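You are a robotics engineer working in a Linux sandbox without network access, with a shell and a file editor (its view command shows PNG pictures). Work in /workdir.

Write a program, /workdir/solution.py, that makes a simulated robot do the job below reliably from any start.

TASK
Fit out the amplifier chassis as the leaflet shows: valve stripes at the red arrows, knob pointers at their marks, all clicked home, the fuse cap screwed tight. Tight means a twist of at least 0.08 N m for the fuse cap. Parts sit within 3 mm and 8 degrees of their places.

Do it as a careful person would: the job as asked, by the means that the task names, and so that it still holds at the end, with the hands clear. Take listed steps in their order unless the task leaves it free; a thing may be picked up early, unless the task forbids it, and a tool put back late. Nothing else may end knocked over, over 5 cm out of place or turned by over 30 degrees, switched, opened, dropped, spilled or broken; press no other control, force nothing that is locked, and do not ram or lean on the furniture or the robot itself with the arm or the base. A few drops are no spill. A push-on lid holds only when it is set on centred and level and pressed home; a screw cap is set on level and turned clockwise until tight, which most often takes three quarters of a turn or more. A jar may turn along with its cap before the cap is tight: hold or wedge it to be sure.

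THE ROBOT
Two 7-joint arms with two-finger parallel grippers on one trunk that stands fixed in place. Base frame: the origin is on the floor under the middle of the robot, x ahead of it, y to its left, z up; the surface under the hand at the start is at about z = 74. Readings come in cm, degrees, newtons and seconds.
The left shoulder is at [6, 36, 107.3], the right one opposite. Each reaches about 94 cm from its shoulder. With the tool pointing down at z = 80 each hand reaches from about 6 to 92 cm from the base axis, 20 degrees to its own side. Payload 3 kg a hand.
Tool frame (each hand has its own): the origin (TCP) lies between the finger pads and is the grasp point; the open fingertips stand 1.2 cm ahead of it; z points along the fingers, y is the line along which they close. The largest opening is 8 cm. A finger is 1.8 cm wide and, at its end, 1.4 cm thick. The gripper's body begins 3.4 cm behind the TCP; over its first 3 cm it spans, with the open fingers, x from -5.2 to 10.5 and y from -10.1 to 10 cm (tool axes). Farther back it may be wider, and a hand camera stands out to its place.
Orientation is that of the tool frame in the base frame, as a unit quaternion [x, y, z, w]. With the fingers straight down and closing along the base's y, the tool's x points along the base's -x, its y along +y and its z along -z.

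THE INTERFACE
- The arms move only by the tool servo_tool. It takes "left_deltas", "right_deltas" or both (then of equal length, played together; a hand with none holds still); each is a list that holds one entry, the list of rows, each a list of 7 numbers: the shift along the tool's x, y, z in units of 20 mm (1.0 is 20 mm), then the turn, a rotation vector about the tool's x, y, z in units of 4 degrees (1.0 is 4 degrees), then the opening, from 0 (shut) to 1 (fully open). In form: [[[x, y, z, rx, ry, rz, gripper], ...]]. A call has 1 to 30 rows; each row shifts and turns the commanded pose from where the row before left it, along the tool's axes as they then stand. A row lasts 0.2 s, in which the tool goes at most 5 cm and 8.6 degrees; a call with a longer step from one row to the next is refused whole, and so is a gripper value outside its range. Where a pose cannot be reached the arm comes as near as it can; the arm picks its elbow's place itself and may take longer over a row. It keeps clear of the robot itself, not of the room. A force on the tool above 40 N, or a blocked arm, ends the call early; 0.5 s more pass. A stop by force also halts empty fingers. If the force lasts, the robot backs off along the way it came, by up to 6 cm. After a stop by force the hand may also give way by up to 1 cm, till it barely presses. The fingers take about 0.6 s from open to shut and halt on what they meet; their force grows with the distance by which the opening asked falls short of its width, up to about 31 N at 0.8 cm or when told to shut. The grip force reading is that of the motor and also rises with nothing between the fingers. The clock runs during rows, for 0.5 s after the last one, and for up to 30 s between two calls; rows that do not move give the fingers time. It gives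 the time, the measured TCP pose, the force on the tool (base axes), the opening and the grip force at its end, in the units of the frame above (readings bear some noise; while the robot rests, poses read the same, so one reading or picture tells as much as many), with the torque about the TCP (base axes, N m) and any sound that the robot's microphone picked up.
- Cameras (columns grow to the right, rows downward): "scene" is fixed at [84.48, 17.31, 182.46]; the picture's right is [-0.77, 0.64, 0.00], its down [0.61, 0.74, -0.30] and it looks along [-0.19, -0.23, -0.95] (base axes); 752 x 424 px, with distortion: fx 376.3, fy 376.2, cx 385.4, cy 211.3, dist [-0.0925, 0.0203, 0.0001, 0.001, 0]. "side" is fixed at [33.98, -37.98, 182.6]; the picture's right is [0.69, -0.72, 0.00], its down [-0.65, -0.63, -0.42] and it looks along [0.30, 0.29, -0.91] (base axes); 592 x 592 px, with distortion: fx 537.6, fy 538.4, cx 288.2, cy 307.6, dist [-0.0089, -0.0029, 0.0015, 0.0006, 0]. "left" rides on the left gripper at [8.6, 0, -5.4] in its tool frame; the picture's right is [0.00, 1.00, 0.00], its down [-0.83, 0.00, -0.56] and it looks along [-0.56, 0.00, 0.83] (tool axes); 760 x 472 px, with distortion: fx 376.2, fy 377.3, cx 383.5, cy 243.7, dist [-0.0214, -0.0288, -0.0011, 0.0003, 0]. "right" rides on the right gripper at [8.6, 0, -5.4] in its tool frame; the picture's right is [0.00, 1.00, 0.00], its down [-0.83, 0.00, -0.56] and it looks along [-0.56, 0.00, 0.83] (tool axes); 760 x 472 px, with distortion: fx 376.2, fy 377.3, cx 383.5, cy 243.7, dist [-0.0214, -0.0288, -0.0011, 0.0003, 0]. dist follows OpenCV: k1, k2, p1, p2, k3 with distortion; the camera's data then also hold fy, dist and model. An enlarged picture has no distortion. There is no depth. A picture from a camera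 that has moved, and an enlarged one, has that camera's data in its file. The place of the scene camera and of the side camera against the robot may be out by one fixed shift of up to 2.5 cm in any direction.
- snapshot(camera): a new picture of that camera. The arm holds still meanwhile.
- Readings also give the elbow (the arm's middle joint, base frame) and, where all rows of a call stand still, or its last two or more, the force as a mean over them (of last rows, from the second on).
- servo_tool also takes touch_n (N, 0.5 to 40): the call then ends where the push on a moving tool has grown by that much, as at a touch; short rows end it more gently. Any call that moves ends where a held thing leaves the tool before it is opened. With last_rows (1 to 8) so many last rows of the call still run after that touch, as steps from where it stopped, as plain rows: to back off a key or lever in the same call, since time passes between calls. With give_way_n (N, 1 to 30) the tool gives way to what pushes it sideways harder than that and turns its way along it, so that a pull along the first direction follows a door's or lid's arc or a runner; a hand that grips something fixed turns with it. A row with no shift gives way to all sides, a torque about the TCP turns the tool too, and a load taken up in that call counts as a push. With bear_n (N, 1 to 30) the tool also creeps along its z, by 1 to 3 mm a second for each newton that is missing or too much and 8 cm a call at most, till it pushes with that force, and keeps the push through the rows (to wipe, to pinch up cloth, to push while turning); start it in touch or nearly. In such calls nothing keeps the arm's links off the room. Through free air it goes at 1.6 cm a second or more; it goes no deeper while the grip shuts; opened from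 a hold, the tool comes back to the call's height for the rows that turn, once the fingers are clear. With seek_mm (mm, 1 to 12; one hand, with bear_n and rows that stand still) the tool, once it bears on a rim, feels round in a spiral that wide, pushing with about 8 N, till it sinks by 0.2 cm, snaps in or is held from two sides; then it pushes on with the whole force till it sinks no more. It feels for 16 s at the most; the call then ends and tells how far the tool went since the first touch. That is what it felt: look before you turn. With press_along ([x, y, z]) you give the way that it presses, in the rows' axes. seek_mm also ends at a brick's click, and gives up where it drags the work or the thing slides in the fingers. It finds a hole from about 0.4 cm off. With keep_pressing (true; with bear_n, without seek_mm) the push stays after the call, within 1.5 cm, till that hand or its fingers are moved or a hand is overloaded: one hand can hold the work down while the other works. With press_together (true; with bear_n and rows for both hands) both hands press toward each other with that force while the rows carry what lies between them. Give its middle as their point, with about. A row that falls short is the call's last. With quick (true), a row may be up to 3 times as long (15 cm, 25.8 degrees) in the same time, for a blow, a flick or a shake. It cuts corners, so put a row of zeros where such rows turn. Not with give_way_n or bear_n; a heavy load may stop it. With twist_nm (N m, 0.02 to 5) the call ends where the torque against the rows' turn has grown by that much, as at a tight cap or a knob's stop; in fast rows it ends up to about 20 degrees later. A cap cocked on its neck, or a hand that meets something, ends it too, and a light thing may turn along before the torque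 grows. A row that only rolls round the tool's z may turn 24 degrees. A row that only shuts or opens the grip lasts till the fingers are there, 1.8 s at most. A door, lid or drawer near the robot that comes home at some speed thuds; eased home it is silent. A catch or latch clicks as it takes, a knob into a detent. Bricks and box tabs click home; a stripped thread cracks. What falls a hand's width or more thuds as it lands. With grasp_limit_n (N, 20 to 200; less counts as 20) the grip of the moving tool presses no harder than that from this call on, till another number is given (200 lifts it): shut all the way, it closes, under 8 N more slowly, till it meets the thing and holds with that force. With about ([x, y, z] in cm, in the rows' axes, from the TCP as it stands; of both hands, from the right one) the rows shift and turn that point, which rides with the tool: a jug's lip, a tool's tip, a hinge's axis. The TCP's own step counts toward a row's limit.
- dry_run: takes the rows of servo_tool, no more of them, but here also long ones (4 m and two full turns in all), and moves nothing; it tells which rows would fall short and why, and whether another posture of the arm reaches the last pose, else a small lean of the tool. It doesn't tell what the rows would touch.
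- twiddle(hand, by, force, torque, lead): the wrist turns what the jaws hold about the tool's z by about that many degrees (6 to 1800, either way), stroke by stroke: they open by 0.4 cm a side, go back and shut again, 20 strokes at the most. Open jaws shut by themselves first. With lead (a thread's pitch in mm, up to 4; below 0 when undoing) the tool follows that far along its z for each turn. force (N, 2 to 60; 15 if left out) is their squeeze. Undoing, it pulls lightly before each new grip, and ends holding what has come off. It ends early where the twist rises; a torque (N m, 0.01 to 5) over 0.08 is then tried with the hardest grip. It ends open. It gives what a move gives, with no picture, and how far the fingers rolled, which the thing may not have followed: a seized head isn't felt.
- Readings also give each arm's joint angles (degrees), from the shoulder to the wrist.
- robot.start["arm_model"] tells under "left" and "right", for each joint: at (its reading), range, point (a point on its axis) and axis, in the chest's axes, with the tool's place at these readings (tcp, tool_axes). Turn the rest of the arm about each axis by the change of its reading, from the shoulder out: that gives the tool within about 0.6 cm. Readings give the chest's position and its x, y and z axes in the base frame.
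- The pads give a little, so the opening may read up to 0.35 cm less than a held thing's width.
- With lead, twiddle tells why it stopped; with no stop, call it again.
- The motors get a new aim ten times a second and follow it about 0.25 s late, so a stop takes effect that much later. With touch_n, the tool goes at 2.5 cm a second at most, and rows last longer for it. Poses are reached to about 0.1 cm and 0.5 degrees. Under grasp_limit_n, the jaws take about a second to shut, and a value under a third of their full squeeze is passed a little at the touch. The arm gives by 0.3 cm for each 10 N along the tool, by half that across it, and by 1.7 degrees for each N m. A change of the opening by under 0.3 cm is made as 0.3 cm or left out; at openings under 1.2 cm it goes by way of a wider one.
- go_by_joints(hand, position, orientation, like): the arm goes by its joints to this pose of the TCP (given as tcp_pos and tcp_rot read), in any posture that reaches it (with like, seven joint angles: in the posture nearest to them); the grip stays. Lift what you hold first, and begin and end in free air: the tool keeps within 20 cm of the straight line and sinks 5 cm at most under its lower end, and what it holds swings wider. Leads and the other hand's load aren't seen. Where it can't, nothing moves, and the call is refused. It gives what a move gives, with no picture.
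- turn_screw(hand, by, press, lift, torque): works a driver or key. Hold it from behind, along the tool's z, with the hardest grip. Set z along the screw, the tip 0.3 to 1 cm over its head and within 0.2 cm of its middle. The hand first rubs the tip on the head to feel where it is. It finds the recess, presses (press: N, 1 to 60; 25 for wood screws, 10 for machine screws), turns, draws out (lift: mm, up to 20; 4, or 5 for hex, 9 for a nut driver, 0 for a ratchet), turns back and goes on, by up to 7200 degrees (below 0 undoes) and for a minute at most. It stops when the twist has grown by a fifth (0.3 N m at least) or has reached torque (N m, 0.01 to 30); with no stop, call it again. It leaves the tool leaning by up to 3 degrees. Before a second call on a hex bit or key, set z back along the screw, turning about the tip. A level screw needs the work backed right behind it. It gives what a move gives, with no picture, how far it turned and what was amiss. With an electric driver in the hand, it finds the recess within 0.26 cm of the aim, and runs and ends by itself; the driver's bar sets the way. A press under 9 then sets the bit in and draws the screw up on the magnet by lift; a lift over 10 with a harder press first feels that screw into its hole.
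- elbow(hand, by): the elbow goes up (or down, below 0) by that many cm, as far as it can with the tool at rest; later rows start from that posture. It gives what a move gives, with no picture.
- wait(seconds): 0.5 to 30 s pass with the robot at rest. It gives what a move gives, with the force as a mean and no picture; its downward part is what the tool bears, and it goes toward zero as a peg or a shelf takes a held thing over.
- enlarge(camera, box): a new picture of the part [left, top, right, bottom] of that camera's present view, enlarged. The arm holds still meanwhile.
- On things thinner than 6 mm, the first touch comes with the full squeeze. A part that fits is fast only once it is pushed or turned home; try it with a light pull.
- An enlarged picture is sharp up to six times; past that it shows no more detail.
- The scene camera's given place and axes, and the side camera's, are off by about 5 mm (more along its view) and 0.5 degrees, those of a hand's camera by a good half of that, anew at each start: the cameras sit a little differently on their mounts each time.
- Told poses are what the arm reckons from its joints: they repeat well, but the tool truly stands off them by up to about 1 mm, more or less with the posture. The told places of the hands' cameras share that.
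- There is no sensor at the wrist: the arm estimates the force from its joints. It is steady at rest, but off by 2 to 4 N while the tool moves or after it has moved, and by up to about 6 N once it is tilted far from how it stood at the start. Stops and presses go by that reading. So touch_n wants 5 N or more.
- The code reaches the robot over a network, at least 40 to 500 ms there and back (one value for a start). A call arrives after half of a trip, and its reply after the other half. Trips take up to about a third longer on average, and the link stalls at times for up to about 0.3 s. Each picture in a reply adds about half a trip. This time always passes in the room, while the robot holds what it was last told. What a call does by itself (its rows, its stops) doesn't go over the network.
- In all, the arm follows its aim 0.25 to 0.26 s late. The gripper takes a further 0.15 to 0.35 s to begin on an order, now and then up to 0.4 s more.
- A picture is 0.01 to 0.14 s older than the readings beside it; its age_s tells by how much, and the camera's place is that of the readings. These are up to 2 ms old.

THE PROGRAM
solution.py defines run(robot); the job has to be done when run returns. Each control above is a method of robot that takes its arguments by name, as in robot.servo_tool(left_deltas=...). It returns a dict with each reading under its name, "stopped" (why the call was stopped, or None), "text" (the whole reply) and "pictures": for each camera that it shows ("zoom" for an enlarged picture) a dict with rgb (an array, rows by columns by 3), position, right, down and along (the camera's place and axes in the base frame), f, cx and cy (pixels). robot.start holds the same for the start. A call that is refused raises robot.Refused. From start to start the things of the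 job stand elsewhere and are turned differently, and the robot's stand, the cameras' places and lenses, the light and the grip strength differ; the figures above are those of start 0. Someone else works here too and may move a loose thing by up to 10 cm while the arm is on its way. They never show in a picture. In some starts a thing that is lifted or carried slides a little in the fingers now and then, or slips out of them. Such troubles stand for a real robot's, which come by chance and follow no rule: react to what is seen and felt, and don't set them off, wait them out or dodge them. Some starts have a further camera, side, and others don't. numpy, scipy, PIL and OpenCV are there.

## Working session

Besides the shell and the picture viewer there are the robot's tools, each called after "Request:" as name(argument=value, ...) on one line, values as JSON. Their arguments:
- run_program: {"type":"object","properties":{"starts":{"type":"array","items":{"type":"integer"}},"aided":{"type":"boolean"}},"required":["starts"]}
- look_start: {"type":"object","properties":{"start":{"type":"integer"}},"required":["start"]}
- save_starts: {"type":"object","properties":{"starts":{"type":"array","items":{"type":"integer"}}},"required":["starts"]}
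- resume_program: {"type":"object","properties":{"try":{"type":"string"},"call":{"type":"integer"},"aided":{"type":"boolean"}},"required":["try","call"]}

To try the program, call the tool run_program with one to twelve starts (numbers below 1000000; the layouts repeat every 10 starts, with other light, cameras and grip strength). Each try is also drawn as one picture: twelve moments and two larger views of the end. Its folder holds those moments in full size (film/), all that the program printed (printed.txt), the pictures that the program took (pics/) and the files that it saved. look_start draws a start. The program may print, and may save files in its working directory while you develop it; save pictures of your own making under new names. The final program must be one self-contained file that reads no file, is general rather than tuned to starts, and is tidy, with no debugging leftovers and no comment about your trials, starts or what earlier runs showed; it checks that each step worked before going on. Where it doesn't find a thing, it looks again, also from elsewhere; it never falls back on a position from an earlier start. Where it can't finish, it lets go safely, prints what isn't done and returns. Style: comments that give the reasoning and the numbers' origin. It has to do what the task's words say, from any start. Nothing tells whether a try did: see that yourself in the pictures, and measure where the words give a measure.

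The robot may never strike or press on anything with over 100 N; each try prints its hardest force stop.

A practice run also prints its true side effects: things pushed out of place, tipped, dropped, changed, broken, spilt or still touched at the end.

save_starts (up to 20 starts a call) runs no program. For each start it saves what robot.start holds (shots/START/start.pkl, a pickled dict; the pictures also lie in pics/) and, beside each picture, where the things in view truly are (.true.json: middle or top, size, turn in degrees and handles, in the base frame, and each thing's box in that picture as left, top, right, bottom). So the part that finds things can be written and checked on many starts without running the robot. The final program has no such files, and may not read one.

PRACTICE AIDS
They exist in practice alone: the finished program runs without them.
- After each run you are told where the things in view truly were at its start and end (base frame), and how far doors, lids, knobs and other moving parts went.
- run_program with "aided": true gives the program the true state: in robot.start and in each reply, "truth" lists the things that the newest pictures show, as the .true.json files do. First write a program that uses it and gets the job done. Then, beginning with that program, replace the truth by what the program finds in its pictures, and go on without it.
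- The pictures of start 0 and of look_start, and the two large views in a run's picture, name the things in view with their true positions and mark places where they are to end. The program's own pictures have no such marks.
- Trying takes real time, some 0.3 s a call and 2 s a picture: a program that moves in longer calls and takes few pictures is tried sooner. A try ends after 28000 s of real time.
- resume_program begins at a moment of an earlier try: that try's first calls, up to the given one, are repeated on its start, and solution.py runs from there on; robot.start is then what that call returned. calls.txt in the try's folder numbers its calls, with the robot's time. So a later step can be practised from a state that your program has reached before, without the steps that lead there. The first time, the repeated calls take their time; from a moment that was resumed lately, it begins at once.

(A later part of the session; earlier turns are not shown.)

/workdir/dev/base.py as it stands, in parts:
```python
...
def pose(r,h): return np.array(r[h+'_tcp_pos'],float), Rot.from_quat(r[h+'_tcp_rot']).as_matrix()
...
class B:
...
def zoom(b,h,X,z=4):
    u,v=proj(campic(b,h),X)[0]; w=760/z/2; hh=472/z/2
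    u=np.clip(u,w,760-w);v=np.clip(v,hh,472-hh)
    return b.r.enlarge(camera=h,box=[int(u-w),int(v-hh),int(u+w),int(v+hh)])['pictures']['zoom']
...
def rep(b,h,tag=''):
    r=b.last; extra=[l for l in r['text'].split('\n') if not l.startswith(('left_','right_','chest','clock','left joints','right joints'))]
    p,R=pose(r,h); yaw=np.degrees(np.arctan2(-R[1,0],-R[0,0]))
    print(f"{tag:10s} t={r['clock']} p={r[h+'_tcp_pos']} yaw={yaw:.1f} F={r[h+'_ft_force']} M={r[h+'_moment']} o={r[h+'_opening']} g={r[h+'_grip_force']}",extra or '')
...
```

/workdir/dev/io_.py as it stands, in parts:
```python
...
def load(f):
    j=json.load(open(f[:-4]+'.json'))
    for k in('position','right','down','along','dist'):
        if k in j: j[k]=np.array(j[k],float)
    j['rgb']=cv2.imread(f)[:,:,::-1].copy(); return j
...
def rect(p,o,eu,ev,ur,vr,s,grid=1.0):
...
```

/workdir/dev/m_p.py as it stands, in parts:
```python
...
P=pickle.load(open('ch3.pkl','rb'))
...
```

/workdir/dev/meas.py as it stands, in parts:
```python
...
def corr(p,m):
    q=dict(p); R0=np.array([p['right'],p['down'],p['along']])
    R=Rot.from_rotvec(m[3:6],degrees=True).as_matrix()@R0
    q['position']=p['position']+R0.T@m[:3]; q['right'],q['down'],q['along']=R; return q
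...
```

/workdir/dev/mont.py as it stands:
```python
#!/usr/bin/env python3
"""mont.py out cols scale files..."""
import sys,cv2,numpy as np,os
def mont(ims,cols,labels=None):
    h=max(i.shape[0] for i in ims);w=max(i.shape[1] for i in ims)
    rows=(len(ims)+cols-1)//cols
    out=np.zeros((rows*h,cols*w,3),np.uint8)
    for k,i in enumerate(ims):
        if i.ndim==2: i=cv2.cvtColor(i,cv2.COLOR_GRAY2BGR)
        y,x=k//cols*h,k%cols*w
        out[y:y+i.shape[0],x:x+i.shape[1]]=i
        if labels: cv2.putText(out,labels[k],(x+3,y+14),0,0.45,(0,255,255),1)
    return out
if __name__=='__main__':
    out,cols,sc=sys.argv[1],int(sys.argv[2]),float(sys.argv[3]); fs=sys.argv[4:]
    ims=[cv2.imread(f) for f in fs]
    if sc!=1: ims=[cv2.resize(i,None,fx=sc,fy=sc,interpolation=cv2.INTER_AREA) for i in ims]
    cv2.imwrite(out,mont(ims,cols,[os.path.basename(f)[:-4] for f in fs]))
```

View /workdir/pics/a.png

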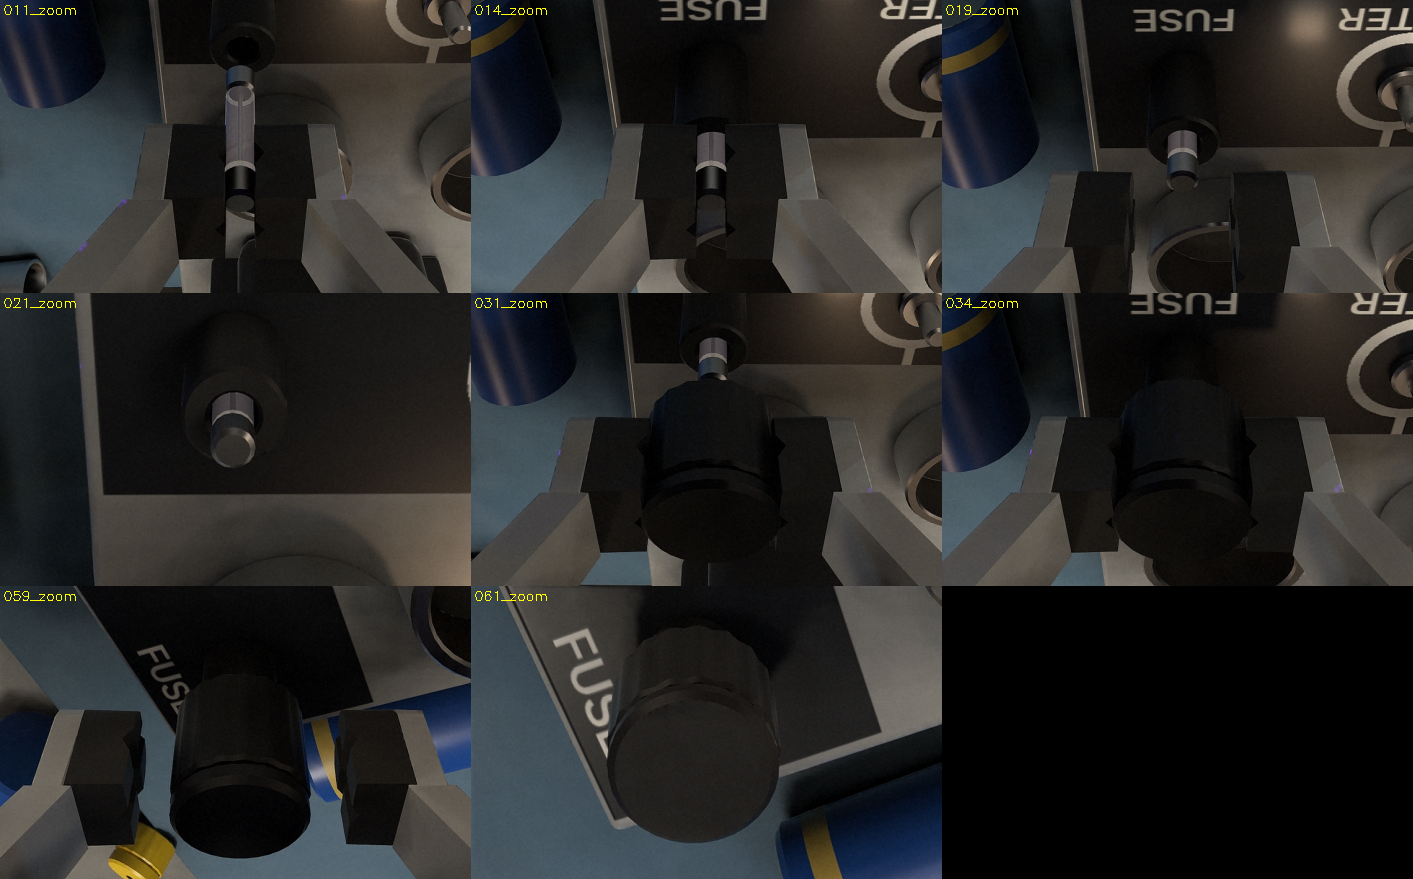

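```bash
cd /workdir; cat > solution.py <<'E'
exec(open('/workdir/dev/base.py').read())
def run(robot):
    b=B(robot); h='right'
    b.last=robot.wait(seconds=0.5); rep(b,h,'start')
    def short(tag):
        r=b.last; p,R=pose(r,h); yaw=np.degrees(np.arctan2(-R[1,0],-R[0,0]))
        extra=[l for l in r['text'].split('\n') if not l.startswith(('left_','right_','chest','clock','left joints','right joints'))]
        print(tag,f"z={p[2]:.2f} yaw={yaw:.1f} Fz={r[h+'_ft_force'][2]} Mz={r[h+'_moment'][2]} o={r[h+'_opening']}",extra or '')
    for s in range(5):
        for i in range(4):
            b.last=robot.servo_tool(right_deltas=[[[0,0,0,0,0,1.25,0]]*6],bear_n=8); short(f'{s}.{i}')
        b.last=robot.servo_tool(right_deltas=[[[0,0,0,0,0,0,0.45]]]); short('open')
        b.last=robot.servo_tool(right_deltas=[[[0,0,0,0,0,-3,0.45]]*10])
        robot.enlarge(camera=h,box=[230,260,530,446])
        b.last=robot.servo_tool(right_deltas=[[[0,0,0,0,0,0,0]]]); short('shut')
E
```

```text
(no output)
```

Request:
resume_program(try="009_start2", call=26, aided=true)

```text
start 2: the program ran to its end; ended at 125 s after 41 calls; force stops 0; side effects: va fuse cap is still touched; picture: runs/010_start2/film.png
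truly, at the start (base frame, cm): amplifier chassis middle [71.5, -1.0, 80.1], turned -90.0 degrees; glass fuse middle [71.0, -40.0, 76.4], turned -90.0 degrees; small valve middle [71.0, 36.0, 78.1], turned -90.0 degrees; screening can middle [75.6, -28.9, 76.2], turned 172.0 degrees; small valve middle [71.0, 29.0, 78.1], turned -90.0 degrees; screening can middle [85.4, -28.3, 76.2], turned 10.0 degrees; small valve middle [62.7, 24.9, 75.8], turned 131.0 degrees; screening can middle [81.5, -38.0, 78.0], turned -90.0 degrees; output valve middle [80.0, 29.0, 79.7], turned -65.0 degrees; output valve middle [71.8, 21.6, 77.5], turned 107.0 degrees; rectifier valve middle [80.0, 36.0, 78.9], turned -55.0 degrees; filter capacitor middle [52.3, -21.1, 75.7], turned 121.0 degrees; filter capacitor middle [66.6, -21.2, 76.6], turned 93.0 degrees; red pointer knob middle [53.3, -33.5, 75.1], turned 96.0 degrees; blue pointer knob middle [56.3, 19.8, 75.7], turned 50.0 degrees; green pointer knob middle [60.7, 33.8, 75.7], turned 27.0 degrees
truly, at the end (base frame, cm): amplifier chassis middle [71.5, -1.0, 80.1], turned -90.0 degrees; glass fuse middle [63.9, -14.5, 81.0], turned -89.0 degrees; small valve middle [71.0, 36.0, 78.1], turned -90.0 degrees; screening can middle [75.6, -28.9, 76.2], turned 172.0 degrees; small valve middle [71.0, 29.0, 78.1], turned -90.0 degrees; screening can middle [85.4, -28.3, 76.2], turned 10.0 degrees; small valve middle [62.7, 24.9, 75.8], turned 131.0 degrees; screening can middle [81.5, -38.0, 78.0], turned -90.0 degrees; output valve middle [80.0, 29.0, 79.7], turned -65.0 degrees; output valve middle [71.8, 21.6, 77.5], turned 107.0 degrees; rectifier valve middle [80.0, 36.0, 78.9], turned -55.0 degrees; filter capacitor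 middle [52.3, -21.1, 75.7], turned 121.0 degrees; filter capacitor middle [66.6, -21.2, 76.6], turned 93.0 degrees; red pointer knob middle [53.3, -33.5, 75.1], turned 96.0 degrees; blue pointer knob middle [56.3, 19.8, 75.7], turned 50.0 degrees; green pointer knob middle [60.7, 33.8, 75.7], turned 27.0 degrees
start      t=54.1 p=[63.82, -14.49, 82.79] yaw=0.1 F=[1.5, -1.8, 2.7] M=[0.49, 0.12, -0.05] o=2.27 g=30.6 
0.0 z=82.77 yaw=-29.9 Fz=7.7 Mz=0.05 o=2.27 
0.1 z=82.76 yaw=-59.6 Fz=8.0 Mz=-0.07 o=2.27 
0.2 z=82.75 yaw=-89.7 Fz=7.7 Mz=0.06 o=2.27 
0.3 z=82.76 yaw=-119.7 Fz=7.8 Mz=0.03 o=2.27 
open z=82.76 yaw=-119.7 Fz=1.6 Mz=-0.04 o=3.57 
shut z=82.54 yaw=0.3 Fz=0.0 Mz=0.0 o=2.33 
1.0 z=82.53 yaw=-29.7 Fz=8.1 Mz=0.06 o=2.33 
1.1 z=82.51 yaw=-59.6 Fz=8.9 Mz=0.03 o=2.33 
1.2 z=82.50 yaw=-89.8 Fz=10.7 Mz=-0.2 o=2.33 
1.3 z=82.49 yaw=-119.8 Fz=9.6 Mz=-0.11 o=2.31 
open z=82.49 yaw=-119.9 Fz=1.9 Mz=-0.11 o=3.61 
shut z=82.12 yaw=-0.0 Fz=0.2 Mz=-0.02 o=2.35 
2.0 z=82.10 yaw=-29.7 Fz=7.2 Mz=-0.07 o=2.35 
2.1 z=82.08 yaw=-59.9 Fz=8.6 Mz=0.02 o=2.35 
2.2 z=82.07 yaw=-89.6 Fz=5.4 Mz=-0.07 o=2.35 
2.3 z=82.06 yaw=-119.7 Fz=7.0 Mz=-0.03 o=2.35 
open z=82.05 yaw=-119.8 Fz=1.4 Mz=-0.06 o=3.65 
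shut z=81.74 yaw=0.2 Fz=1.2 Mz=-0.22 o=2.27 
3.0 z=81.72 yaw=-29.9 Fz=8.1 Mz=-0.07 o=2.27 
3.1 z=81.70 yaw=-59.7 Fz=7.0 Mz=-0.09 o=2.27 
3.2 z=81.65 yaw=-89.6 Fz=10.0 Mz=-0.22 o=2.27 
3.3 z=81.64 yaw=-119.6 Fz=7.6 Mz=-0.09 o=2.27 
open z=81.64 yaw=-119.6 Fz=2.3 Mz=-0.11 o=3.57 
shut z=81.30 yaw=0.2 Fz=0.7 Mz=-0.02 o=2.33 
4.0 z=81.28 yaw=-29.8 Fz=8.7 Mz=0.01 o=2.33 
4.1 z=81.26 yaw=-59.7 Fz=5.7 Mz=0.06 o=2.33 
4.2 z=81.25 yaw=-89.7 Fz=8.1 Mz=0.02 o=2.33 
4.3 z=81.23 yaw=-119.5 Fz=7.0 Mz=0.05 o=2.33 
open z=81.23 yaw=-119.5 Fz=1.4 Mz=0.06 o=3.63 
shut z=80.90 yaw=0.2 Fz=1.6 Mz=-0.08 o=2.33
```

```bash
cd /workdir/dev; cat > t.py <<'E'
from m_p import *
def cam2(f):
    v=load(f); h='r'
    q=corr(v,np.array([P[h+str(j)] for j in range(6)]))
    q['cx']=v['cx']+P['pp']+v['f']*P['U'+h]/376;q['cy']=v['cy']+P['pp']+v['f']*P['W'+h]/376; q['f']=v['f']*(1+P['F'+h]/100)
    q['position']=q['position']-np.array([0.05,0,-0.26]); return q
ims=[]
for f in ['/workdir/runs/009_start2/pics/034_zoom.png']+sorted(glob.glob('/workdir/runs/010_start2/pics/*zoom.png'))+['/workdir/runs/009_start2/pics/059_zoom.png']:
    q=cam2(f); c=np.array([63.9,-14.5,80]); d=q['position']-c; d[2]=0; d/=np.linalg.norm(d); e=np.cross([0,0,1],d)
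    q['rgb']=(255*np.clip(q['rgb']/70.,0,1)**0.7).astype(np.uint8)
    ims.append(rect(q,c+1.17*d,e,[0,0,1],(-1.5,1.5),(-0.5,4.5),70,0.5))
cv2.imwrite('/workdir/pics/a.png',mont(ims,7))
E
python3 t.py
```

```text
(no output)
```

View /workdir/pics/a.png

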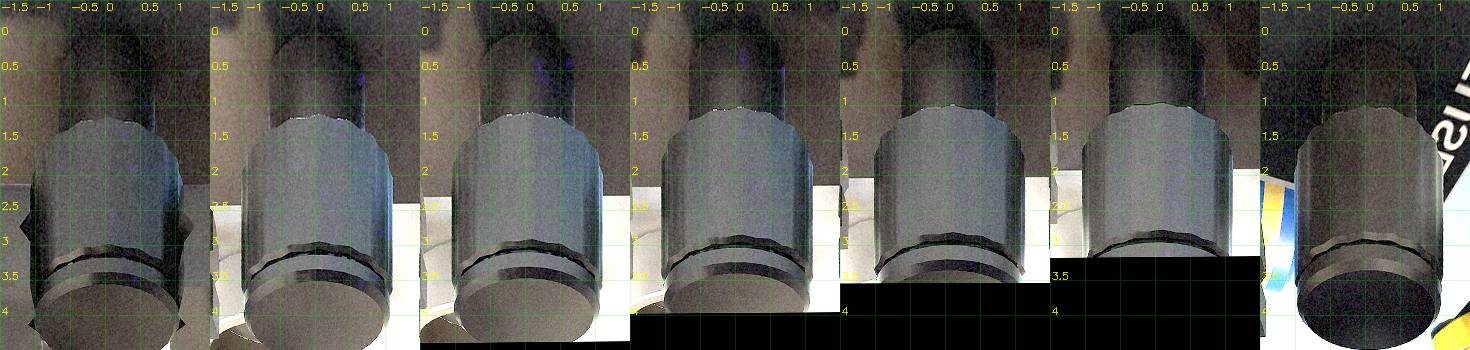

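```bash
cd /workdir; cat > solution.py <<'E'
exec(open('/workdir/dev/base.py').read())
def run(robot):
    b=B(robot); h='right'
    b.last=robot.wait(seconds=0.5)
    def short(tag):
        r=b.last; p,R=pose(r,h); yaw=np.degrees(np.arctan2(-R[1,0],-R[0,0]))
        extra=[l for l in r['text'].split('\n') if not l.startswith(('left_','right_','chest','clock','left joints','right joints'))]
        print(tag,f"z={p[2]:.2f} yaw={yaw:.1f} Fz={r[h+'_ft_force'][2]} Mz={r[h+'_moment'][2]} o={r[h+'_opening']}",extra or '')
    for s in range(12):
        ms=[]
        for i in range(4):
            b.last=robot.servo_tool(right_deltas=[[[0,0,0.0005,0,0,1.25,0]]*6]); ms.append(b.last[h+'_moment'][2])
            if 'heard' in b.last['text']: short('heard')
        short(f'{s} {ms}')
        b.last=robot.servo_tool(right_deltas=[[[0,0,0,0,0,0,0.45]]])
        b.last=robot.servo_tool(right_deltas=[[[0,0,0,0,0,-3,0.45]]*10])
        robot.enlarge(camera=h,box=[230,260,530,446])
        b.last=robot.servo_tool(right_deltas=[[[0,0,0,0,0,0,0]]])
E
```

```text
(no output)
```

Request:
resume_program(try="009_start2", call=26, aided=true)

```text
start 2: the program ran to its end; ended at 217 s after 97 calls; force stops 0; side effects: va fuse cap is still touched; picture: runs/011_start2/film.png
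truly, at the start (base frame, cm): amplifier chassis middle [71.5, -1.0, 80.1], turned -90.0 degrees; glass fuse middle [71.0, -40.0, 76.4], turned -90.0 degrees; small valve middle [71.0, 36.0, 78.1], turned -90.0 degrees; screening can middle [75.6, -28.9, 76.2], turned 172.0 degrees; small valve middle [71.0, 29.0, 78.1], turned -90.0 degrees; screening can middle [85.4, -28.3, 76.2], turned 10.0 degrees; small valve middle [62.7, 24.9, 75.8], turned 131.0 degrees; screening can middle [81.5, -38.0, 78.0], turned -90.0 degrees; output valve middle [80.0, 29.0, 79.7], turned -65.0 degrees; output valve middle [71.8, 21.6, 77.5], turned 107.0 degrees; rectifier valve middle [80.0, 36.0, 78.9], turned -55.0 degrees; filter capacitor middle [52.3, -21.1, 75.7], turned 121.0 degrees; filter capacitor middle [66.6, -21.2, 76.6], turned 93.0 degrees; red pointer knob middle [53.3, -33.5, 75.1], turned 96.0 degrees; blue pointer knob middle [56.3, 19.8, 75.7], turned 50.0 degrees; green pointer knob middle [60.7, 33.8, 75.7], turned 27.0 degrees
truly, at the end (base frame, cm): amplifier chassis middle [71.5, -1.0, 80.1], turned -90.0 degrees; glass fuse middle [63.9, -14.5, 81.0], turned -90.0 degrees; small valve middle [71.0, 36.0, 78.1], turned -90.0 degrees; screening can middle [75.6, -28.9, 76.2], turned 172.0 degrees; small valve middle [71.0, 29.0, 78.1], turned -90.0 degrees; screening can middle [85.3, -28.3, 76.2], turned 10.0 degrees; small valve middle [62.7, 24.9, 75.8], turned 131.0 degrees; screening can middle [81.5, -38.0, 78.0], turned -90.0 degrees; output valve middle [80.0, 29.0, 79.7], turned -65.0 degrees; output valve middle [71.8, 21.6, 77.5], turned 107.0 degrees; rectifier valve middle [80.0, 36.0, 78.9], turned -55.0 degrees; filter capacitor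 middle [52.3, -21.1, 75.7], turned 121.0 degrees; filter capacitor middle [66.6, -21.2, 76.6], turned 93.0 degrees; red pointer knob middle [53.3, -33.5, 75.1], turned 96.0 degrees; blue pointer knob middle [56.3, 19.8, 75.7], turned 50.0 degrees; green pointer knob middle [60.7, 33.8, 75.7], turned 27.0 degrees
0 [0.02, -0.04, 0.13, 0.05] z=82.76 yaw=-119.5 Fz=-1.0 Mz=0.05 o=2.27 
1 [0.02, -0.15, 0.0, -0.09] z=82.76 yaw=-120.1 Fz=1.9 Mz=-0.09 o=2.31 
2 [-0.08, 0.09, -0.15, 0.02] z=82.78 yaw=-120.0 Fz=1.5 Mz=0.02 o=2.31 
3 [0.04, -0.02, 0.0, 0.01] z=82.76 yaw=-119.7 Fz=2.1 Mz=0.01 o=2.27 
4 [0.04, -0.13, -0.05, 0.09] z=82.76 yaw=-119.8 Fz=1.6 Mz=0.09 o=2.31 
5 [-0.01, 0.1, 0.06, 0.14] z=82.78 yaw=-119.3 Fz=1.1 Mz=0.14 o=2.31 
6 [0.11, 0.13, 0.34, 0.19] z=82.79 yaw=-119.3 Fz=2.3 Mz=0.19 o=2.31 
7 [-0.05, 0.05, 0.2, 0.16] z=82.82 yaw=-119.3 Fz=0.9 Mz=0.16 o=2.31 
8 [0.02, 0.33, 0.19, 0.34] z=82.81 yaw=-119.5 Fz=1.4 Mz=0.34 o=2.31 
9 [0.03, 0.04, 0.3, 0.03] z=82.81 yaw=-119.2 Fz=2.5 Mz=0.03 o=2.31 
10 [0.1, 0.18, 0.07, 0.27] z=82.79 yaw=-119.3 Fz=1.8 Mz=0.27 o=2.31 
11 [0.09, 0.25, 0.43, 0.16] z=82.80 yaw=-119.2 Fz=2.0 Mz=0.16 o=2.31
```

```bash
cd /workdir/dev; cat > t.py <<'E'
from m_p import *
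def cam2(f):
    v=load(f); h='r'
    q=corr(v,np.array([P[h+str(j)] for j in range(6)]))
    q['cx']=v['cx']+P['pp']+v['f']*P['U'+h]/376;q['cy']=v['cy']+P['pp']+v['f']*P['W'+h]/376; q['f']=v['f']*(1+P['F'+h]/100)
    q['position']=q['position']-np.array([0.05,0,-0.26]); return q
ims=[]
for f in sorted(glob.glob('/workdir/runs/011_start2/pics/*zoom.png')):
    q=cam2(f); c=np.array([63.9,-14.5,80]); d=q['position']-c; d[2]=0; d/=np.linalg.norm(d); e=np.cross([0,0,1],d)
    q['rgb']=(255*np.clip(q['rgb']/70.,0,1)**0.7).astype(np.uint8)
    ims.append(rect(q,c+1.17*d,e,[0,0,1],(-1.3,1.3),(0.5,3.6),95,0.5))
cv2.imwrite('/workdir/pics/a.png',mont(ims,6))
E
python3 t.py
```

```text
(no output)
```

View /workdir/pics/a.png

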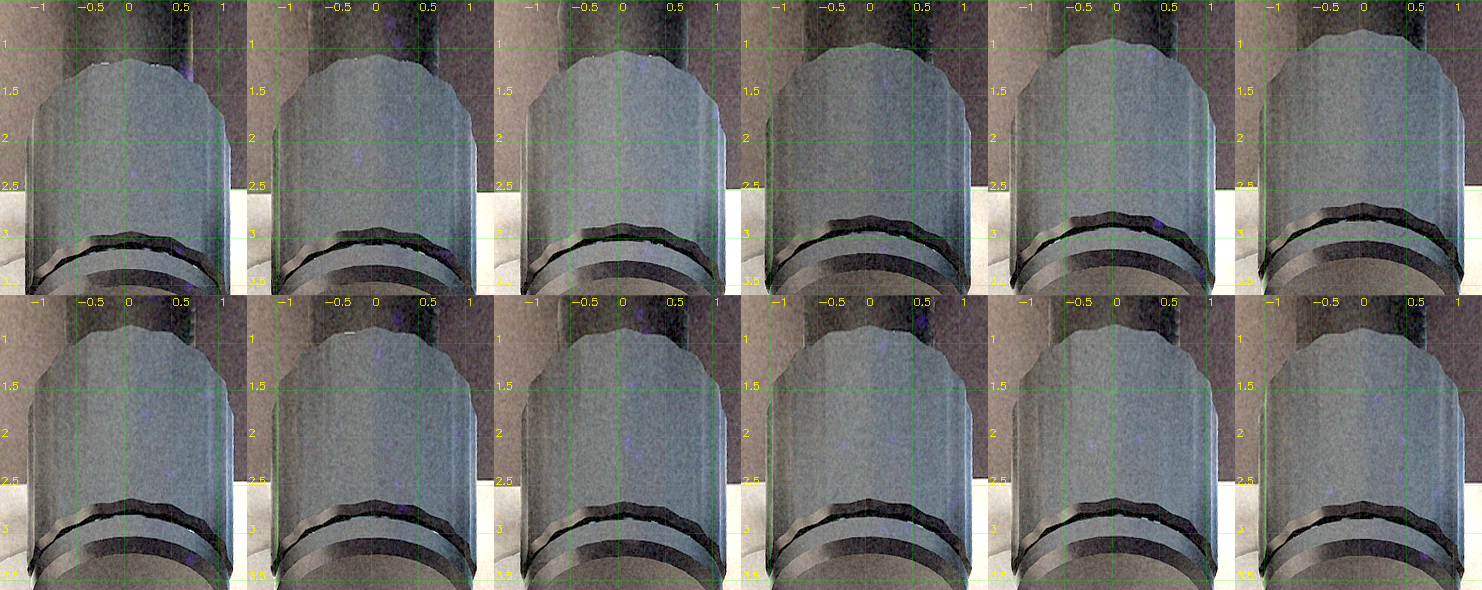

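```bash
cd /workdir; cat > solution.py <<'E'
exec(open('/workdir/dev/base.py').read())
def run(robot):
    b=B(robot); h='right'
    b.last=robot.wait(seconds=0.5)
    def short(tag):
        r=b.last; p,R=pose(r,h); yaw=np.degrees(np.arctan2(-R[1,0],-R[0,0]))
        extra=[l[:70] for l in r['text'].split('\n') if not l.startswith(('left_','right_','chest','clock','left joints','right joints'))]
        print(tag,f"z={p[2]:.2f} yaw={yaw:.1f} Mz={r[h+'_moment'][2]} o={r[h+'_opening']}",extra or ''); return yaw
    for s in range(14):
        b.last=robot.servo_tool(right_deltas=[[[0,0,0,0,0,1.25,0]]*14],twist_nm=0.12); yaw=short(f'{s}')
        b.last=robot.servo_tool(right_deltas=[[[0,0,0,0,0,0,0.45]]])
        b.last=robot.servo_tool(right_deltas=[[[0,0,0,0,0,yaw/40,0.45]]*10])
        robot.enlarge(camera=h,box=[230,260,530,446])
        b.last=robot.servo_tool(right_deltas=[[[0,0,0,0,0,0,0]]])
    for i in range(3):
        b.last=robot.twiddle(hand=h,by=90,force=15,torque=0.15,lead=1.5); short('twiddle'); print(b.last['stopped'])
E
```

```text
(no output)
```

Request:
resume_program(try="009_start2", call=26, aided=true)

```text
start 2: the program ran to its end; ended at 217 s after 74 calls; force stops 0; side effects: none; picture: runs/012_start2/film.png
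truly, at the start (base frame, cm): amplifier chassis middle [71.5, -1.0, 80.1], turned -90.0 degrees; glass fuse middle [71.0, -40.0, 76.4], turned -90.0 degrees; small valve middle [71.0, 36.0, 78.1], turned -90.0 degrees; screening can middle [75.6, -28.9, 76.2], turned 172.0 degrees; small valve middle [71.0, 29.0, 78.1], turned -90.0 degrees; screening can middle [85.4, -28.3, 76.2], turned 10.0 degrees; small valve middle [62.7, 24.9, 75.8], turned 131.0 degrees; screening can middle [81.5, -38.0, 78.0], turned -90.0 degrees; output valve middle [80.0, 29.0, 79.7], turned -65.0 degrees; output valve middle [71.8, 21.6, 77.5], turned 107.0 degrees; rectifier valve middle [80.0, 36.0, 78.9], turned -55.0 degrees; filter capacitor middle [52.3, -21.1, 75.7], turned 121.0 degrees; filter capacitor middle [66.6, -21.2, 76.6], turned 93.0 degrees; red pointer knob middle [53.3, -33.5, 75.1], turned 96.0 degrees; blue pointer knob middle [56.3, 19.8, 75.7], turned 50.0 degrees; green pointer knob middle [60.7, 33.8, 75.7], turned 27.0 degrees
truly, at the end (base frame, cm): amplifier chassis middle [71.5, -1.0, 80.1], turned -90.0 degrees; glass fuse middle [63.9, -14.5, 81.0], turned -89.0 degrees; small valve middle [71.0, 36.0, 78.1], turned -90.0 degrees; screening can middle [75.6, -28.9, 76.2], turned 172.0 degrees; small valve middle [71.0, 29.0, 78.1], turned -90.0 degrees; screening can middle [85.4, -28.3, 76.2], turned 10.0 degrees; small valve middle [62.7, 24.9, 75.8], turned 131.0 degrees; screening can middle [81.5, -38.0, 78.0], turned -90.0 degrees; output valve middle [80.0, 29.0, 79.7], turned -65.0 degrees; output valve middle [71.8, 21.6, 77.5], turned 107.0 degrees; rectifier valve middle [80.0, 36.0, 78.9], turned -55.0 degrees; filter capacitor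 middle [52.3, -21.1, 75.7], turned 121.0 degrees; filter capacitor middle [66.6, -21.2, 76.6], turned 93.0 degrees; red pointer knob middle [53.3, -33.5, 75.1], turned 96.0 degrees; blue pointer knob middle [56.3, 19.8, 75.7], turned 50.0 degrees; green pointer knob middle [60.7, 33.8, 75.7], turned 27.0 degrees
0 z=82.76 yaw=-56.3 Mz=-0.01 o=2.27 ['stopped in row 13 (right hand): the torque grew by the amount asked; t']
1 z=82.74 yaw=-69.9 Mz=0.11 o=2.33 
2 z=82.80 yaw=-6.2 Mz=-0.19 o=2.33 ['stopped in row 3 (right hand): the torque grew by the amount asked; th']
3 z=82.78 yaw=-62.9 Mz=0.07 o=2.31 ['stopped in row 13 (right hand): the torque grew by the amount asked; t']
4 z=82.77 yaw=-69.9 Mz=-0.07 o=2.33 
5 z=82.78 yaw=-7.9 Mz=-0.02 o=2.33 ['stopped in row 3 (right hand): the torque grew by the amount asked; th']
6 z=82.76 yaw=-70.0 Mz=0.02 o=2.33 
7 z=82.78 yaw=-5.0 Mz=-0.03 o=2.33 ['stopped in row 3 (right hand): the torque grew by the amount asked; th']
8 z=82.76 yaw=-69.6 Mz=-0.06 o=2.31 
9 z=82.82 yaw=-13.6 Mz=0.11 o=2.31 ['stopped in row 4 (right hand): the torque grew by the amount asked; th']
10 z=82.83 yaw=-12.6 Mz=-0.12 o=2.25 ['stopped in row 4 (right hand): the torque grew by the amount asked; th']
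11 z=82.81 yaw=-70.2 Mz=-0.13 o=2.31 
12 z=82.85 yaw=-14.5 Mz=0.02 o=2.29 ['stopped in row 4 (right hand): the torque grew by the amount asked; th']
13 z=82.84 yaw=-69.8 Mz=-0.14 o=2.31 
twiddle z=82.81 yaw=-90.3 Mz=-0.07 o=3.74 ['fingers rolled: 90.0', 'strokes: 2']
None
twiddle z=82.82 yaw=-30.6 Mz=-0.09 o=3.7 ['fingers rolled: 37.0', 'strokes: 2', 'stopped: the twist at the wrist rose to the torque asked for']
the twist at the wrist rose to the torque asked for
twiddle z=82.79 yaw=-37.1 Mz=-0.04 o=3.65 ['fingers rolled: 2.0', 'strokes: 2', 'stopped: the twist at the wrist rose to the torque asked for']
the twist at the wrist rose to the torque asked for
```

```bash
cd /workdir/dev; sed -i 's/011_start2/012_start2/; s/mont(ims,6)/mont(ims,7)/; s/(0.5,3.6),95/(0.5,3.6),85/' t.py; python3 t.py
```

```text
(no output)
```

View /workdir/pics/a.png

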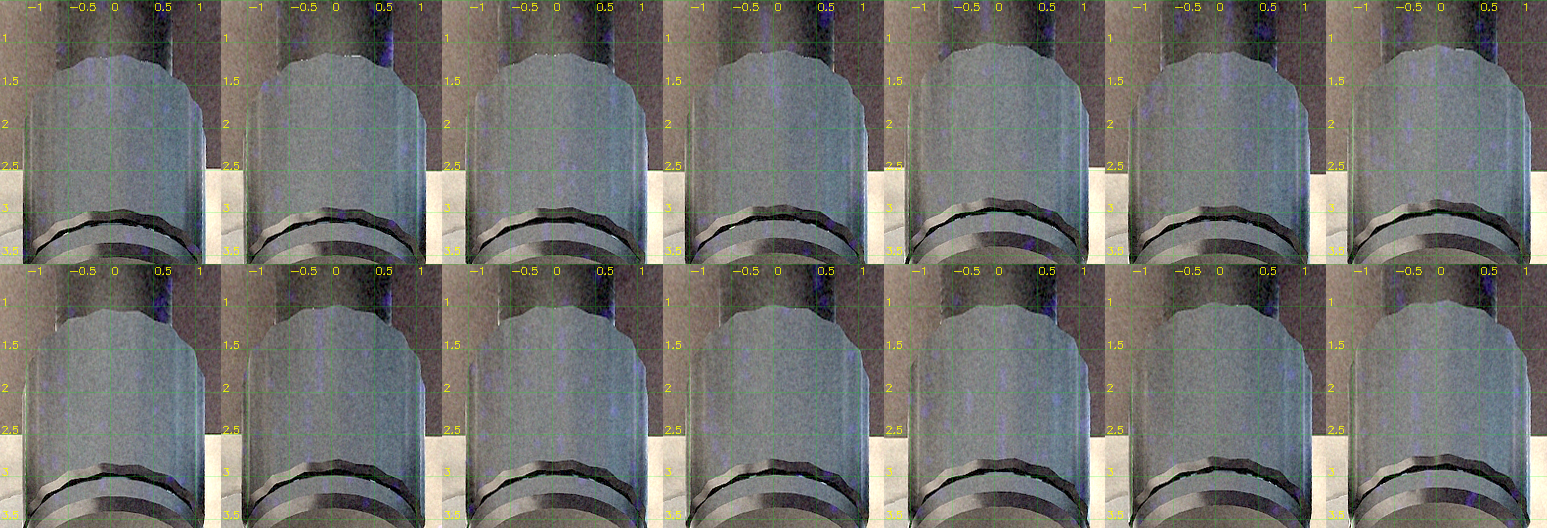

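```bash
cd /workdir
python3 - <<'E'
import pickle,numpy as np,json,glob
s=pickle.load(open('shots/0/start.pkl','rb'))
print([k for k in s])
for h in('left','right'):
    m=s['arm_model'][h]
    print(h,type(m), list(m) if isinstance(m,dict) else len(m))
    print(json.dumps(m)[:1300])
print(json.load(open(sorted(glob.glob('runs/012_start2/pics/*zoom.json'))[0])))
for k in range(20):
    s=pickle.load(open(f'shots/{k}/start.pkl','rb')); p=s['pictures']['left']
    print(k,s['chest position'],s['left_tcp_pos'],s['right_tcp_pos'],s['left_tcp_rot'],p['rgb'].shape,round(p['f'],1),round(p['cx'],1),round(p['cy'],1))
E
df -h /workdir | tail -1
```

```text
['stopped', 'text', 'clock', 'left_tcp_pos', 'left_tcp_rot', 'left_ft_force', 'left_moment', 'left_opening', 'left_grip_force', 'left_joint angles', 'left_elbow', 'right_tcp_pos', 'right_tcp_rot', 'right_ft_force', 'right_moment', 'right_opening', 'right_grip_force', 'right_joint angles', 'right_elbow', 'chest position', 'chest axes', 'pictures', 'arm_model']
left <class 'dict'> ['at', 'range', 'point', 'axis', 'slides', 'tcp', 'tool_axes']
{"at": [7.49, -15.74, 8.68, 139.55, 2.9, 56.04, 14.24], "range": [[-164.0, 164.0], [-99.0, 99.0], [-164.0, 164.0], [6.0, 174.0], [-164.0, 164.0], [-33.0, 179.0], [-209.0, 119.0]], "point": [[6.0, 36.0, 0.0], [6.0, 36.0, 0.0], [-2.5, 37.12, 30.41], [5.12, 34.86, 32.63], [40.35, 25.48, 18.02], [40.35, 25.48, 18.02], [48.88, 23.3, 7.32]], "axis": [[0.0, 0.0, -1.0], [0.1304, 0.9915, 0.0], [0.269, -0.0354, -0.9625], [0.2729, 0.9612, 0.041], [-0.804, 0.2045, 0.5584], [0.2458, 0.9693, -0.0011], [0.0001, 0.0011, 1.0]], "slides": [false, false, false, false, false, false, false], "tcp": [48.88, 23.29, -2.68], "tool_axes": [[-1.0, -0.0001, 0.0001], [-0.0001, 1.0, -0.0011], [-0.0001, -0.0011, -1.0]]}
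right <class 'dict'> ['at', 'range', 'point', 'axis', 'slides', 'tcp', 'tool_axes']
{"at": [8.63, 4.77, 4.99, 119.42, -0.49, 55.82, 13.89], "range": [[-164.0, 164.0], [-99.0, 99.0], [-164.0, 164.0], [6.0, 174.0], [-164.0, 164.0], [-33.0, 179.0], [-209.0, 119.0]], "point": [[6.0, -36.0, 0.0], [6.0, -36.0, 0.0], [8.6, -35.61, 31.49], [16.59, -33.67, 30.81], [51.95, -25.0, 16.06], [51.95, -25.0, 16.06], [60.49, -22.89, 5.36]], "axis": [[0.0, 0.0, 1.0], [-0.15, 0.9887, 0.0], [0.0823, 0.0125, 0.9965], [-0.2352, 0.9719, 0.0072], [0.8032, 0.1986, -0.5617], [-0.2399, 0.9708, 0.0001], [0.0001, 0.0001, -1.0]], "slides": [false, false, false, false, false, false, false], "tcp": [60.49, -22.89, -4.64], "tool_axes": [[-1.0, 0.0001, -0.0001], [0.0001, 1.0, 0.0001], [0.0001, 0.0001, -1.0]]}
{'position': [55.39, -14.54, 87.97], 'right': [0.0012, 1.0, 0.0008], 'down': [0.8282, -0.0014, 0.5604], 'along': [0.5604, -0.0001, -0.8282], 'f': 936.7, 'cx': 389.2, 'cy': -40.0, 'age_s': 0.078}
0 [0.01, 0.0, 107.33] [48.88, 23.31, 104.61] [60.5, -22.87, 102.66] [0.0, 1.0, -0.001, 0.0] (472, 760, 3) 376.2 383.5 243.7
1 [-0.01, 0.0, 107.31] [60.26, 16.0, 105.73] [54.68, -29.89, 105.7] [0.0, 1.0, 0.0, 0.0] (472, 760, 3) 376.2 383.5 243.7
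2 [-0.01, -0.0, 107.31] [54.61, 25.08, 111.01] [51.87, -17.1, 102.04] [0.0, 1.0, 0.0, 0.0] (472, 760, 3) 376.2 383.5 243.7
3 [-0.0, 0.01, 107.29] [60.65, 26.1, 106.77] [54.49, -26.47, 104.19] [0.0, 1.0, 0.0, 0.0] (472, 760, 3) 376.2 383.5 243.7
4 [0.01, -0.01, 107.29] [56.83, 12.14, 110.84] [60.08, -31.26, 111.69] [0.0, 1.0, 0.0, 0.0] (472, 760, 3) 376.2 383.5 243.7
5 [-0.0, 0.01, 107.32] [50.39, 33.33, 108.32] [48.99, -15.41, 108.39] [0.001, 1.0, 0.0, 0.0] (472, 760, 3) 376.2 383.5 243.7
6 [0.01, 0.01, 107.31] [55.75, 14.02, 103.21] [47.65, -23.72, 109.98] [-0.002, 1.0, -0.001, 0.0] (472, 760, 3) 376.2 383.5 243.7
7 [0.02, -0.01, 107.31] [65.31, 11.34, 106.5] [52.18, -33.34, 104.8] [0.0, 1.0, 0.0, 0.0] (472, 760, 3) 376.2 383.5 243.7
8 [-0.0, -0.0, 107.3] [53.89, 18.37, 105.97] [57.07, -23.05, 106.28] [0.001, 1.0, 0.0, -0.001] (472, 760, 3) 376.2 383.5 243.7
9 [0.02, 0.01, 107.31] [66.54, 15.68, 102.64] [42.36, -30.71, 108.78] [0.001, 1.0, 0.0, 0.0] (472, 760, 3) 376.2 383.5 243.7
10 [0.0, -0.0, 107.27] [52.31, 21.66, 106.54] [64.99, -20.2, 110.11] [0.0, 1.0, 0.0, 0.0] (472, 760, 3) 376.2 383.5 243.7
11 [0.01, -0.01, 107.31] [52.42, 12.66, 110.94] [44.77, -30.33, 104.4] [0.0, 1.0, 0.0, 0.0] (472, 760, 3) 376.2 383.5 243.7
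12 [0.02, -0.01, 107.29] [53.23, 23.83, 103.0] [45.99, -23.22, 111.59] [0.0, 1.0, 0.0, 0.0] (472, 760, 3) 376.2 383.5 243.7
13 [0.01, -0.03, 107.31] [47.17, 23.07, 107.36] [60.09, -30.0, 106.09] [0.0, 1.0, 0.0, 0.0] (472, 760, 3) 376.2 383.5 243.7
14 [-0.02, 0.01, 107.31] [53.41, 11.03, 108.63] [32.24, -68.73, 103.66] [0.0, 1.0, 0.0, -0.001] (472, 760, 3) 376.2 383.5 243.7
15 [-0.01, -0.0, 107.28] [50.54, 37.87, 107.75] [51.64, -11.86, 109.59] [0.001, 1.0, 0.0, 0.0] (472, 760, 3) 376.2 383.5 243.7
16 [-0.01, 0.0, 107.3] [58.55, 19.67, 107.65] [57.4, -34.83, 109.85] [0.0, 1.0, 0.0, 0.0] (472, 760, 3) 376.2 383.5 243.7
17 [-0.0, 0.01, 107.31] [55.44, 19.02, 106.64] [48.68, -26.06, 101.21] [0.0, 1.0, 0.0, 0.0] (472, 760, 3) 376.2 383.5 243.7
18 [-0.0, 0.01, 107.32] [51.48, 19.07, 104.11] [49.62, -20.39, 111.2] [0.001, 1.0, 0.0, 0.0] (472, 760, 3) 376.2 383.5 243.7
19 [-0.0, -0.02, 107.3] [62.05, 13.31, 106.7] [43.06, -31.45, 109.01] [0.0, 1.0, 0.0, 0.0] (472, 760, 3) 376.2 383.5 243.7
/dev/vda        252G  1.7G   80G   3% /
```

```bash
mkdir -p /workdir/src; cd /workdir/src; cat > 10_base.py <<'E'
"""Fit out the valve amplifier chassis.

Lengths are in cm, angles in degrees, forces in N.  A pose is a 4 x 4 matrix in the base frame.
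"""
import itertools
from dataclasses import dataclass, field

import cv2
import numpy as np
from scipy.spatial.transform import Rotation

# ---------------------------------------------------------------------------------------------
# Geometry (most helpers take stacks of vectors or poses as well as single ones)
# ---------------------------------------------------------------------------------------------

UP = np.array([0.0, 0.0, 1.0])
DOWN = np.diag([-1.0, 1.0, -1.0])  # tool axes with the fingers down, closing along the base's y


def norm(v):
    return np.linalg.norm(v, axis=-1)


def unit(v):
    return v / np.maximum(norm(v), 1e-9)[..., None]


def dot(a, b):
    return np.sum(a * b, axis=-1)


def wrap(degrees):
    return (degrees + 180.0) % 360.0 - 180.0


def heading(degrees):
    """The level unit vector at this angle from the base's x."""
    angle = np.radians(degrees)
    return np.stack([np.cos(angle), np.sin(angle), np.zeros_like(angle)], axis=-1)


def bearing(v):
    return np.degrees(np.arctan2(v[..., 1], v[..., 0]))


def angle_between(a, b):
    return np.degrees(np.arccos(np.clip(dot(unit(a), unit(b)), -1.0, 1.0)))


def turn(vector):
    """The rotation matrix of a rotation vector in degrees."""
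    vector = np.asarray(vector, float)
    matrices = Rotation.from_rotvec(vector.reshape(-1, 3), degrees=True).as_matrix()
    return matrices.reshape(vector.shape + (3,))


def yawed(degrees):
    return turn(np.multiply.outer(degrees, UP))


def swing(a, b):
    """The rotation vector of the shortest turn from direction a to direction b."""
    axis = np.cross(a, b) + [1e-7, 0.0, 0.0]  # opposite directions need some axis too
    return unit(axis) * angle_between(a, b)[..., None]


def frame(axes=np.eye(3), place=np.zeros(3)):
    axes, place = np.asarray(axes, float), np.asarray(place, float)
    pose = np.zeros(np.broadcast_shapes(axes.shape[:-2], place.shape[:-1]) + (4, 4))
    pose[..., :3, :3], pose[..., :3, 3], pose[..., 3, 3] = axes, place, 1.0
    return pose


def place_of(pose):
    return pose[..., :3, 3]


def axis_of(pose):
    return pose[..., :3, 2]


def shifted(pose, by):
    return frame(pose[..., :3, :3], place_of(pose) + by)


def carry(pose, points):
    """Points given in a pose's own frame, in the frame that the pose is given in."""
    return np.asarray(points) @ np.swapaxes(pose[..., :3, :3], -1, -2) + place_of(pose)[..., None, :]


def grid(*axes):
    return np.stack(np.meshgrid(*axes, indexing="ij"), axis=-1).reshape(-1, len(axes)).astype(float)


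def corners(x, y, z):
    return grid(x, y, z)
E
cat > /workdir/dev/arm0.py <<'E'
class Arm:
    def __init__(self, robot, side):
        self.robot, self.side = robot, side
        self.sign = 1.0 if side == "left" else -1.0
        self.reply = robot.start
        self.shoulder = np.add(robot.start["chest position"], robot.start["arm_model"][side]["point"][0])
        camera = robot.start["pictures"][side]
        self.lens = np.linalg.inv(self.tool) @ frame(np.transpose([camera[k] for k in ("right", "down", "along")]), camera["position"])
        self.f, self.centre = camera["f"], np.array([camera["cx"], camera["cy"]])
        self.size = np.array(camera["rgb"].shape[1::-1])
    @property
    def tool(self):
        return frame(Rotation.from_quat(self.reply[self.side + "_tcp_rot"]).as_matrix(), self.reply[self.side + "_tcp_pos"])
    def posture(self, poses):
        along = axis_of(poses)
        flange = place_of(poses) - 20.7 * along
        forearm = unit(flange - self.shoulder)
        for _ in range(8):
            back = unit(dot(forearm, along)[..., None] * along - forearm)
            span = flange + 8.8 * back - self.shoulder
            reach, out = norm(span), unit(span * [1, 1, 0])
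            bend = np.arccos(np.clip((reach ** 2 + 39.28 ** 2 - 32.66 ** 2) / (2 * reach * 39.28), -1, 1))
            pitch = (np.arccos(span[..., 2] / reach) + bend + np.radians(12.1))[..., None]
            forearm = np.sin(pitch) * out + np.cos(pitch) * UP
        j5 = angle_between(np.cross(back, along), np.cross(out, UP))
        j6 = angle_between(forearm, along)
        x = poses[..., :3, 0]
        j7 = wrap(self.sign * np.degrees(np.arctan2(-dot(np.cross(back, x), along), dot(back, x))) + 45) - 45
        return reach, j5, j6, j7
    def split(self, pose):
        lean = swing(-UP, axis_of(pose))
        yaw = bearing((turn(-lean) @ pose[:3, :3] @ DOWN)[:, 0])
        middle = bearing(place_of(pose) - self.shoulder) - 45 * self.sign
        return np.r_[place_of(pose), lean, middle + wrap(yaw - middle)]
    def between(self, start, goal, stride=4.0):
        a, b = self.split(start), self.split(goal)
        steps = int(max(norm((b - a)[:3]) / stride, (norm((b - a)[3:6]) + abs(b[6] - a[6])) / 8.0)) + 1
        v = np.linspace(a, b, steps + 1)
        return frame(turn(v[:, 3:6]) @ yawed(v[:, 6]) @ DOWN, v[:, :3])
    def glide(self, goal, opening=8.0, stride=4.0, **how):
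        poses = self.between(self.tool, goal, stride)
        steps = np.linalg.inv(poses[:-1]) @ poses[1:]
        rows = np.c_[place_of(steps) / 2, Rotation.from_matrix(steps[:, :3, :3]).as_rotvec(degrees=True) / 4, np.full(len(steps), opening / 8)]
        for first in range(0, len(rows), 30):
            self.reply = self.robot.servo_tool(**{self.side + "_deltas": [rows[first:first + 30].tolist()]}, **how)
    def viewpoint(self, target, azimuth, slant, distance):
        axes = yawed(azimuth) @ turn([0, 20 - slant, 0]) @ DOWN
        ray = heading(azimuth) * np.sin(np.radians(slant)) - UP * np.cos(np.radians(slant))
        return frame(axes, target - distance * ray - axes @ place_of(self.lens))
    def picture(self, target, width):
        x, y, depth = carry(np.linalg.inv(self.tool @ self.lens), [target])[0]
        half = self.size / 2 * np.clip(width * self.f / depth / self.size[0], 1 / 6, 1)
        middle = np.clip(self.centre + self.f * np.array([x, y]) / depth, half, self.size - half)
        box = [int(v) for v in np.r_[middle - half, middle + half]]
        return self.robot.enlarge(camera=self.side, box=box)
E
cat > /workdir/dev/collect.py <<'E'
import pickle
def run(robot):
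    arms={s:Arm(robot,s) for s in('left','right')}
    C=np.array([t['centre'] for t in robot.start['truth'] if 'chassis' in t['name']][0],float); C[2]=79.3
    meta=[]
    def shot(a,tag,target,az,slant,dist,width):
        target=np.array(target,float)
        for extra in (0,5,10,15,20,25):
            T=a.viewpoint(target,bearing(target-a.shoulder)+az,slant+extra,dist)
            if a.posture(T)[0]<70.5: break
        a.glide(T); r=a.picture(target,width)
        meta.append(dict(tag=tag,side=a.side,tool=a.tool,opening=a.reply[a.side+'_opening'],target=target,joints=a.reply[a.side+'_joint angles'],model=[float(v) for v in a.posture(T)],goal=T,truth=r.get('truth')))
    park={s:frame(DOWN,[38,48*arms[s].sign,108]) for s in arms}
    arms['right'].glide(park['right'])
    for s,a in arms.items():
        shot(a,'wide',[68,8*a.sign,79],0,25,42,200)
        t=C+[0,4*a.sign,0]
        for az,slant,d in ((0,8,28),(0,45,28),(65,35,27),(-65,35,27)): shot(a,'cal',t,az,slant,d,30)
        ys=(26,43) if s=='left' else (-28,-46)
        cells=[(-21,8 if s=='left' else -10),(-21,ys[0]),(-21,ys[1]),(-4,ys[1]),(-4,ys[0]),(13,ys[0]),(13,ys[1])]
        for az,cs in((45,cells),(-45,cells[::-1])):
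            for c in cs: shot(a,'survey',[C[0]+c[0],C[1]+c[1],75.5],az,22,38,36)
        a.glide(park[s])
    pickle.dump(dict(meta=meta,truth=robot.start['truth']),open('meta.pkl','wb'))
    for m in meta[::5]: print(np.round(m['model'],1),m['joints'],np.round(place_of(m['tool'])-place_of(m['goal']),2))
E
cd /workdir; cat src/10_base.py dev/arm0.py dev/collect.py > solution.py
```

```text
(no output)
```

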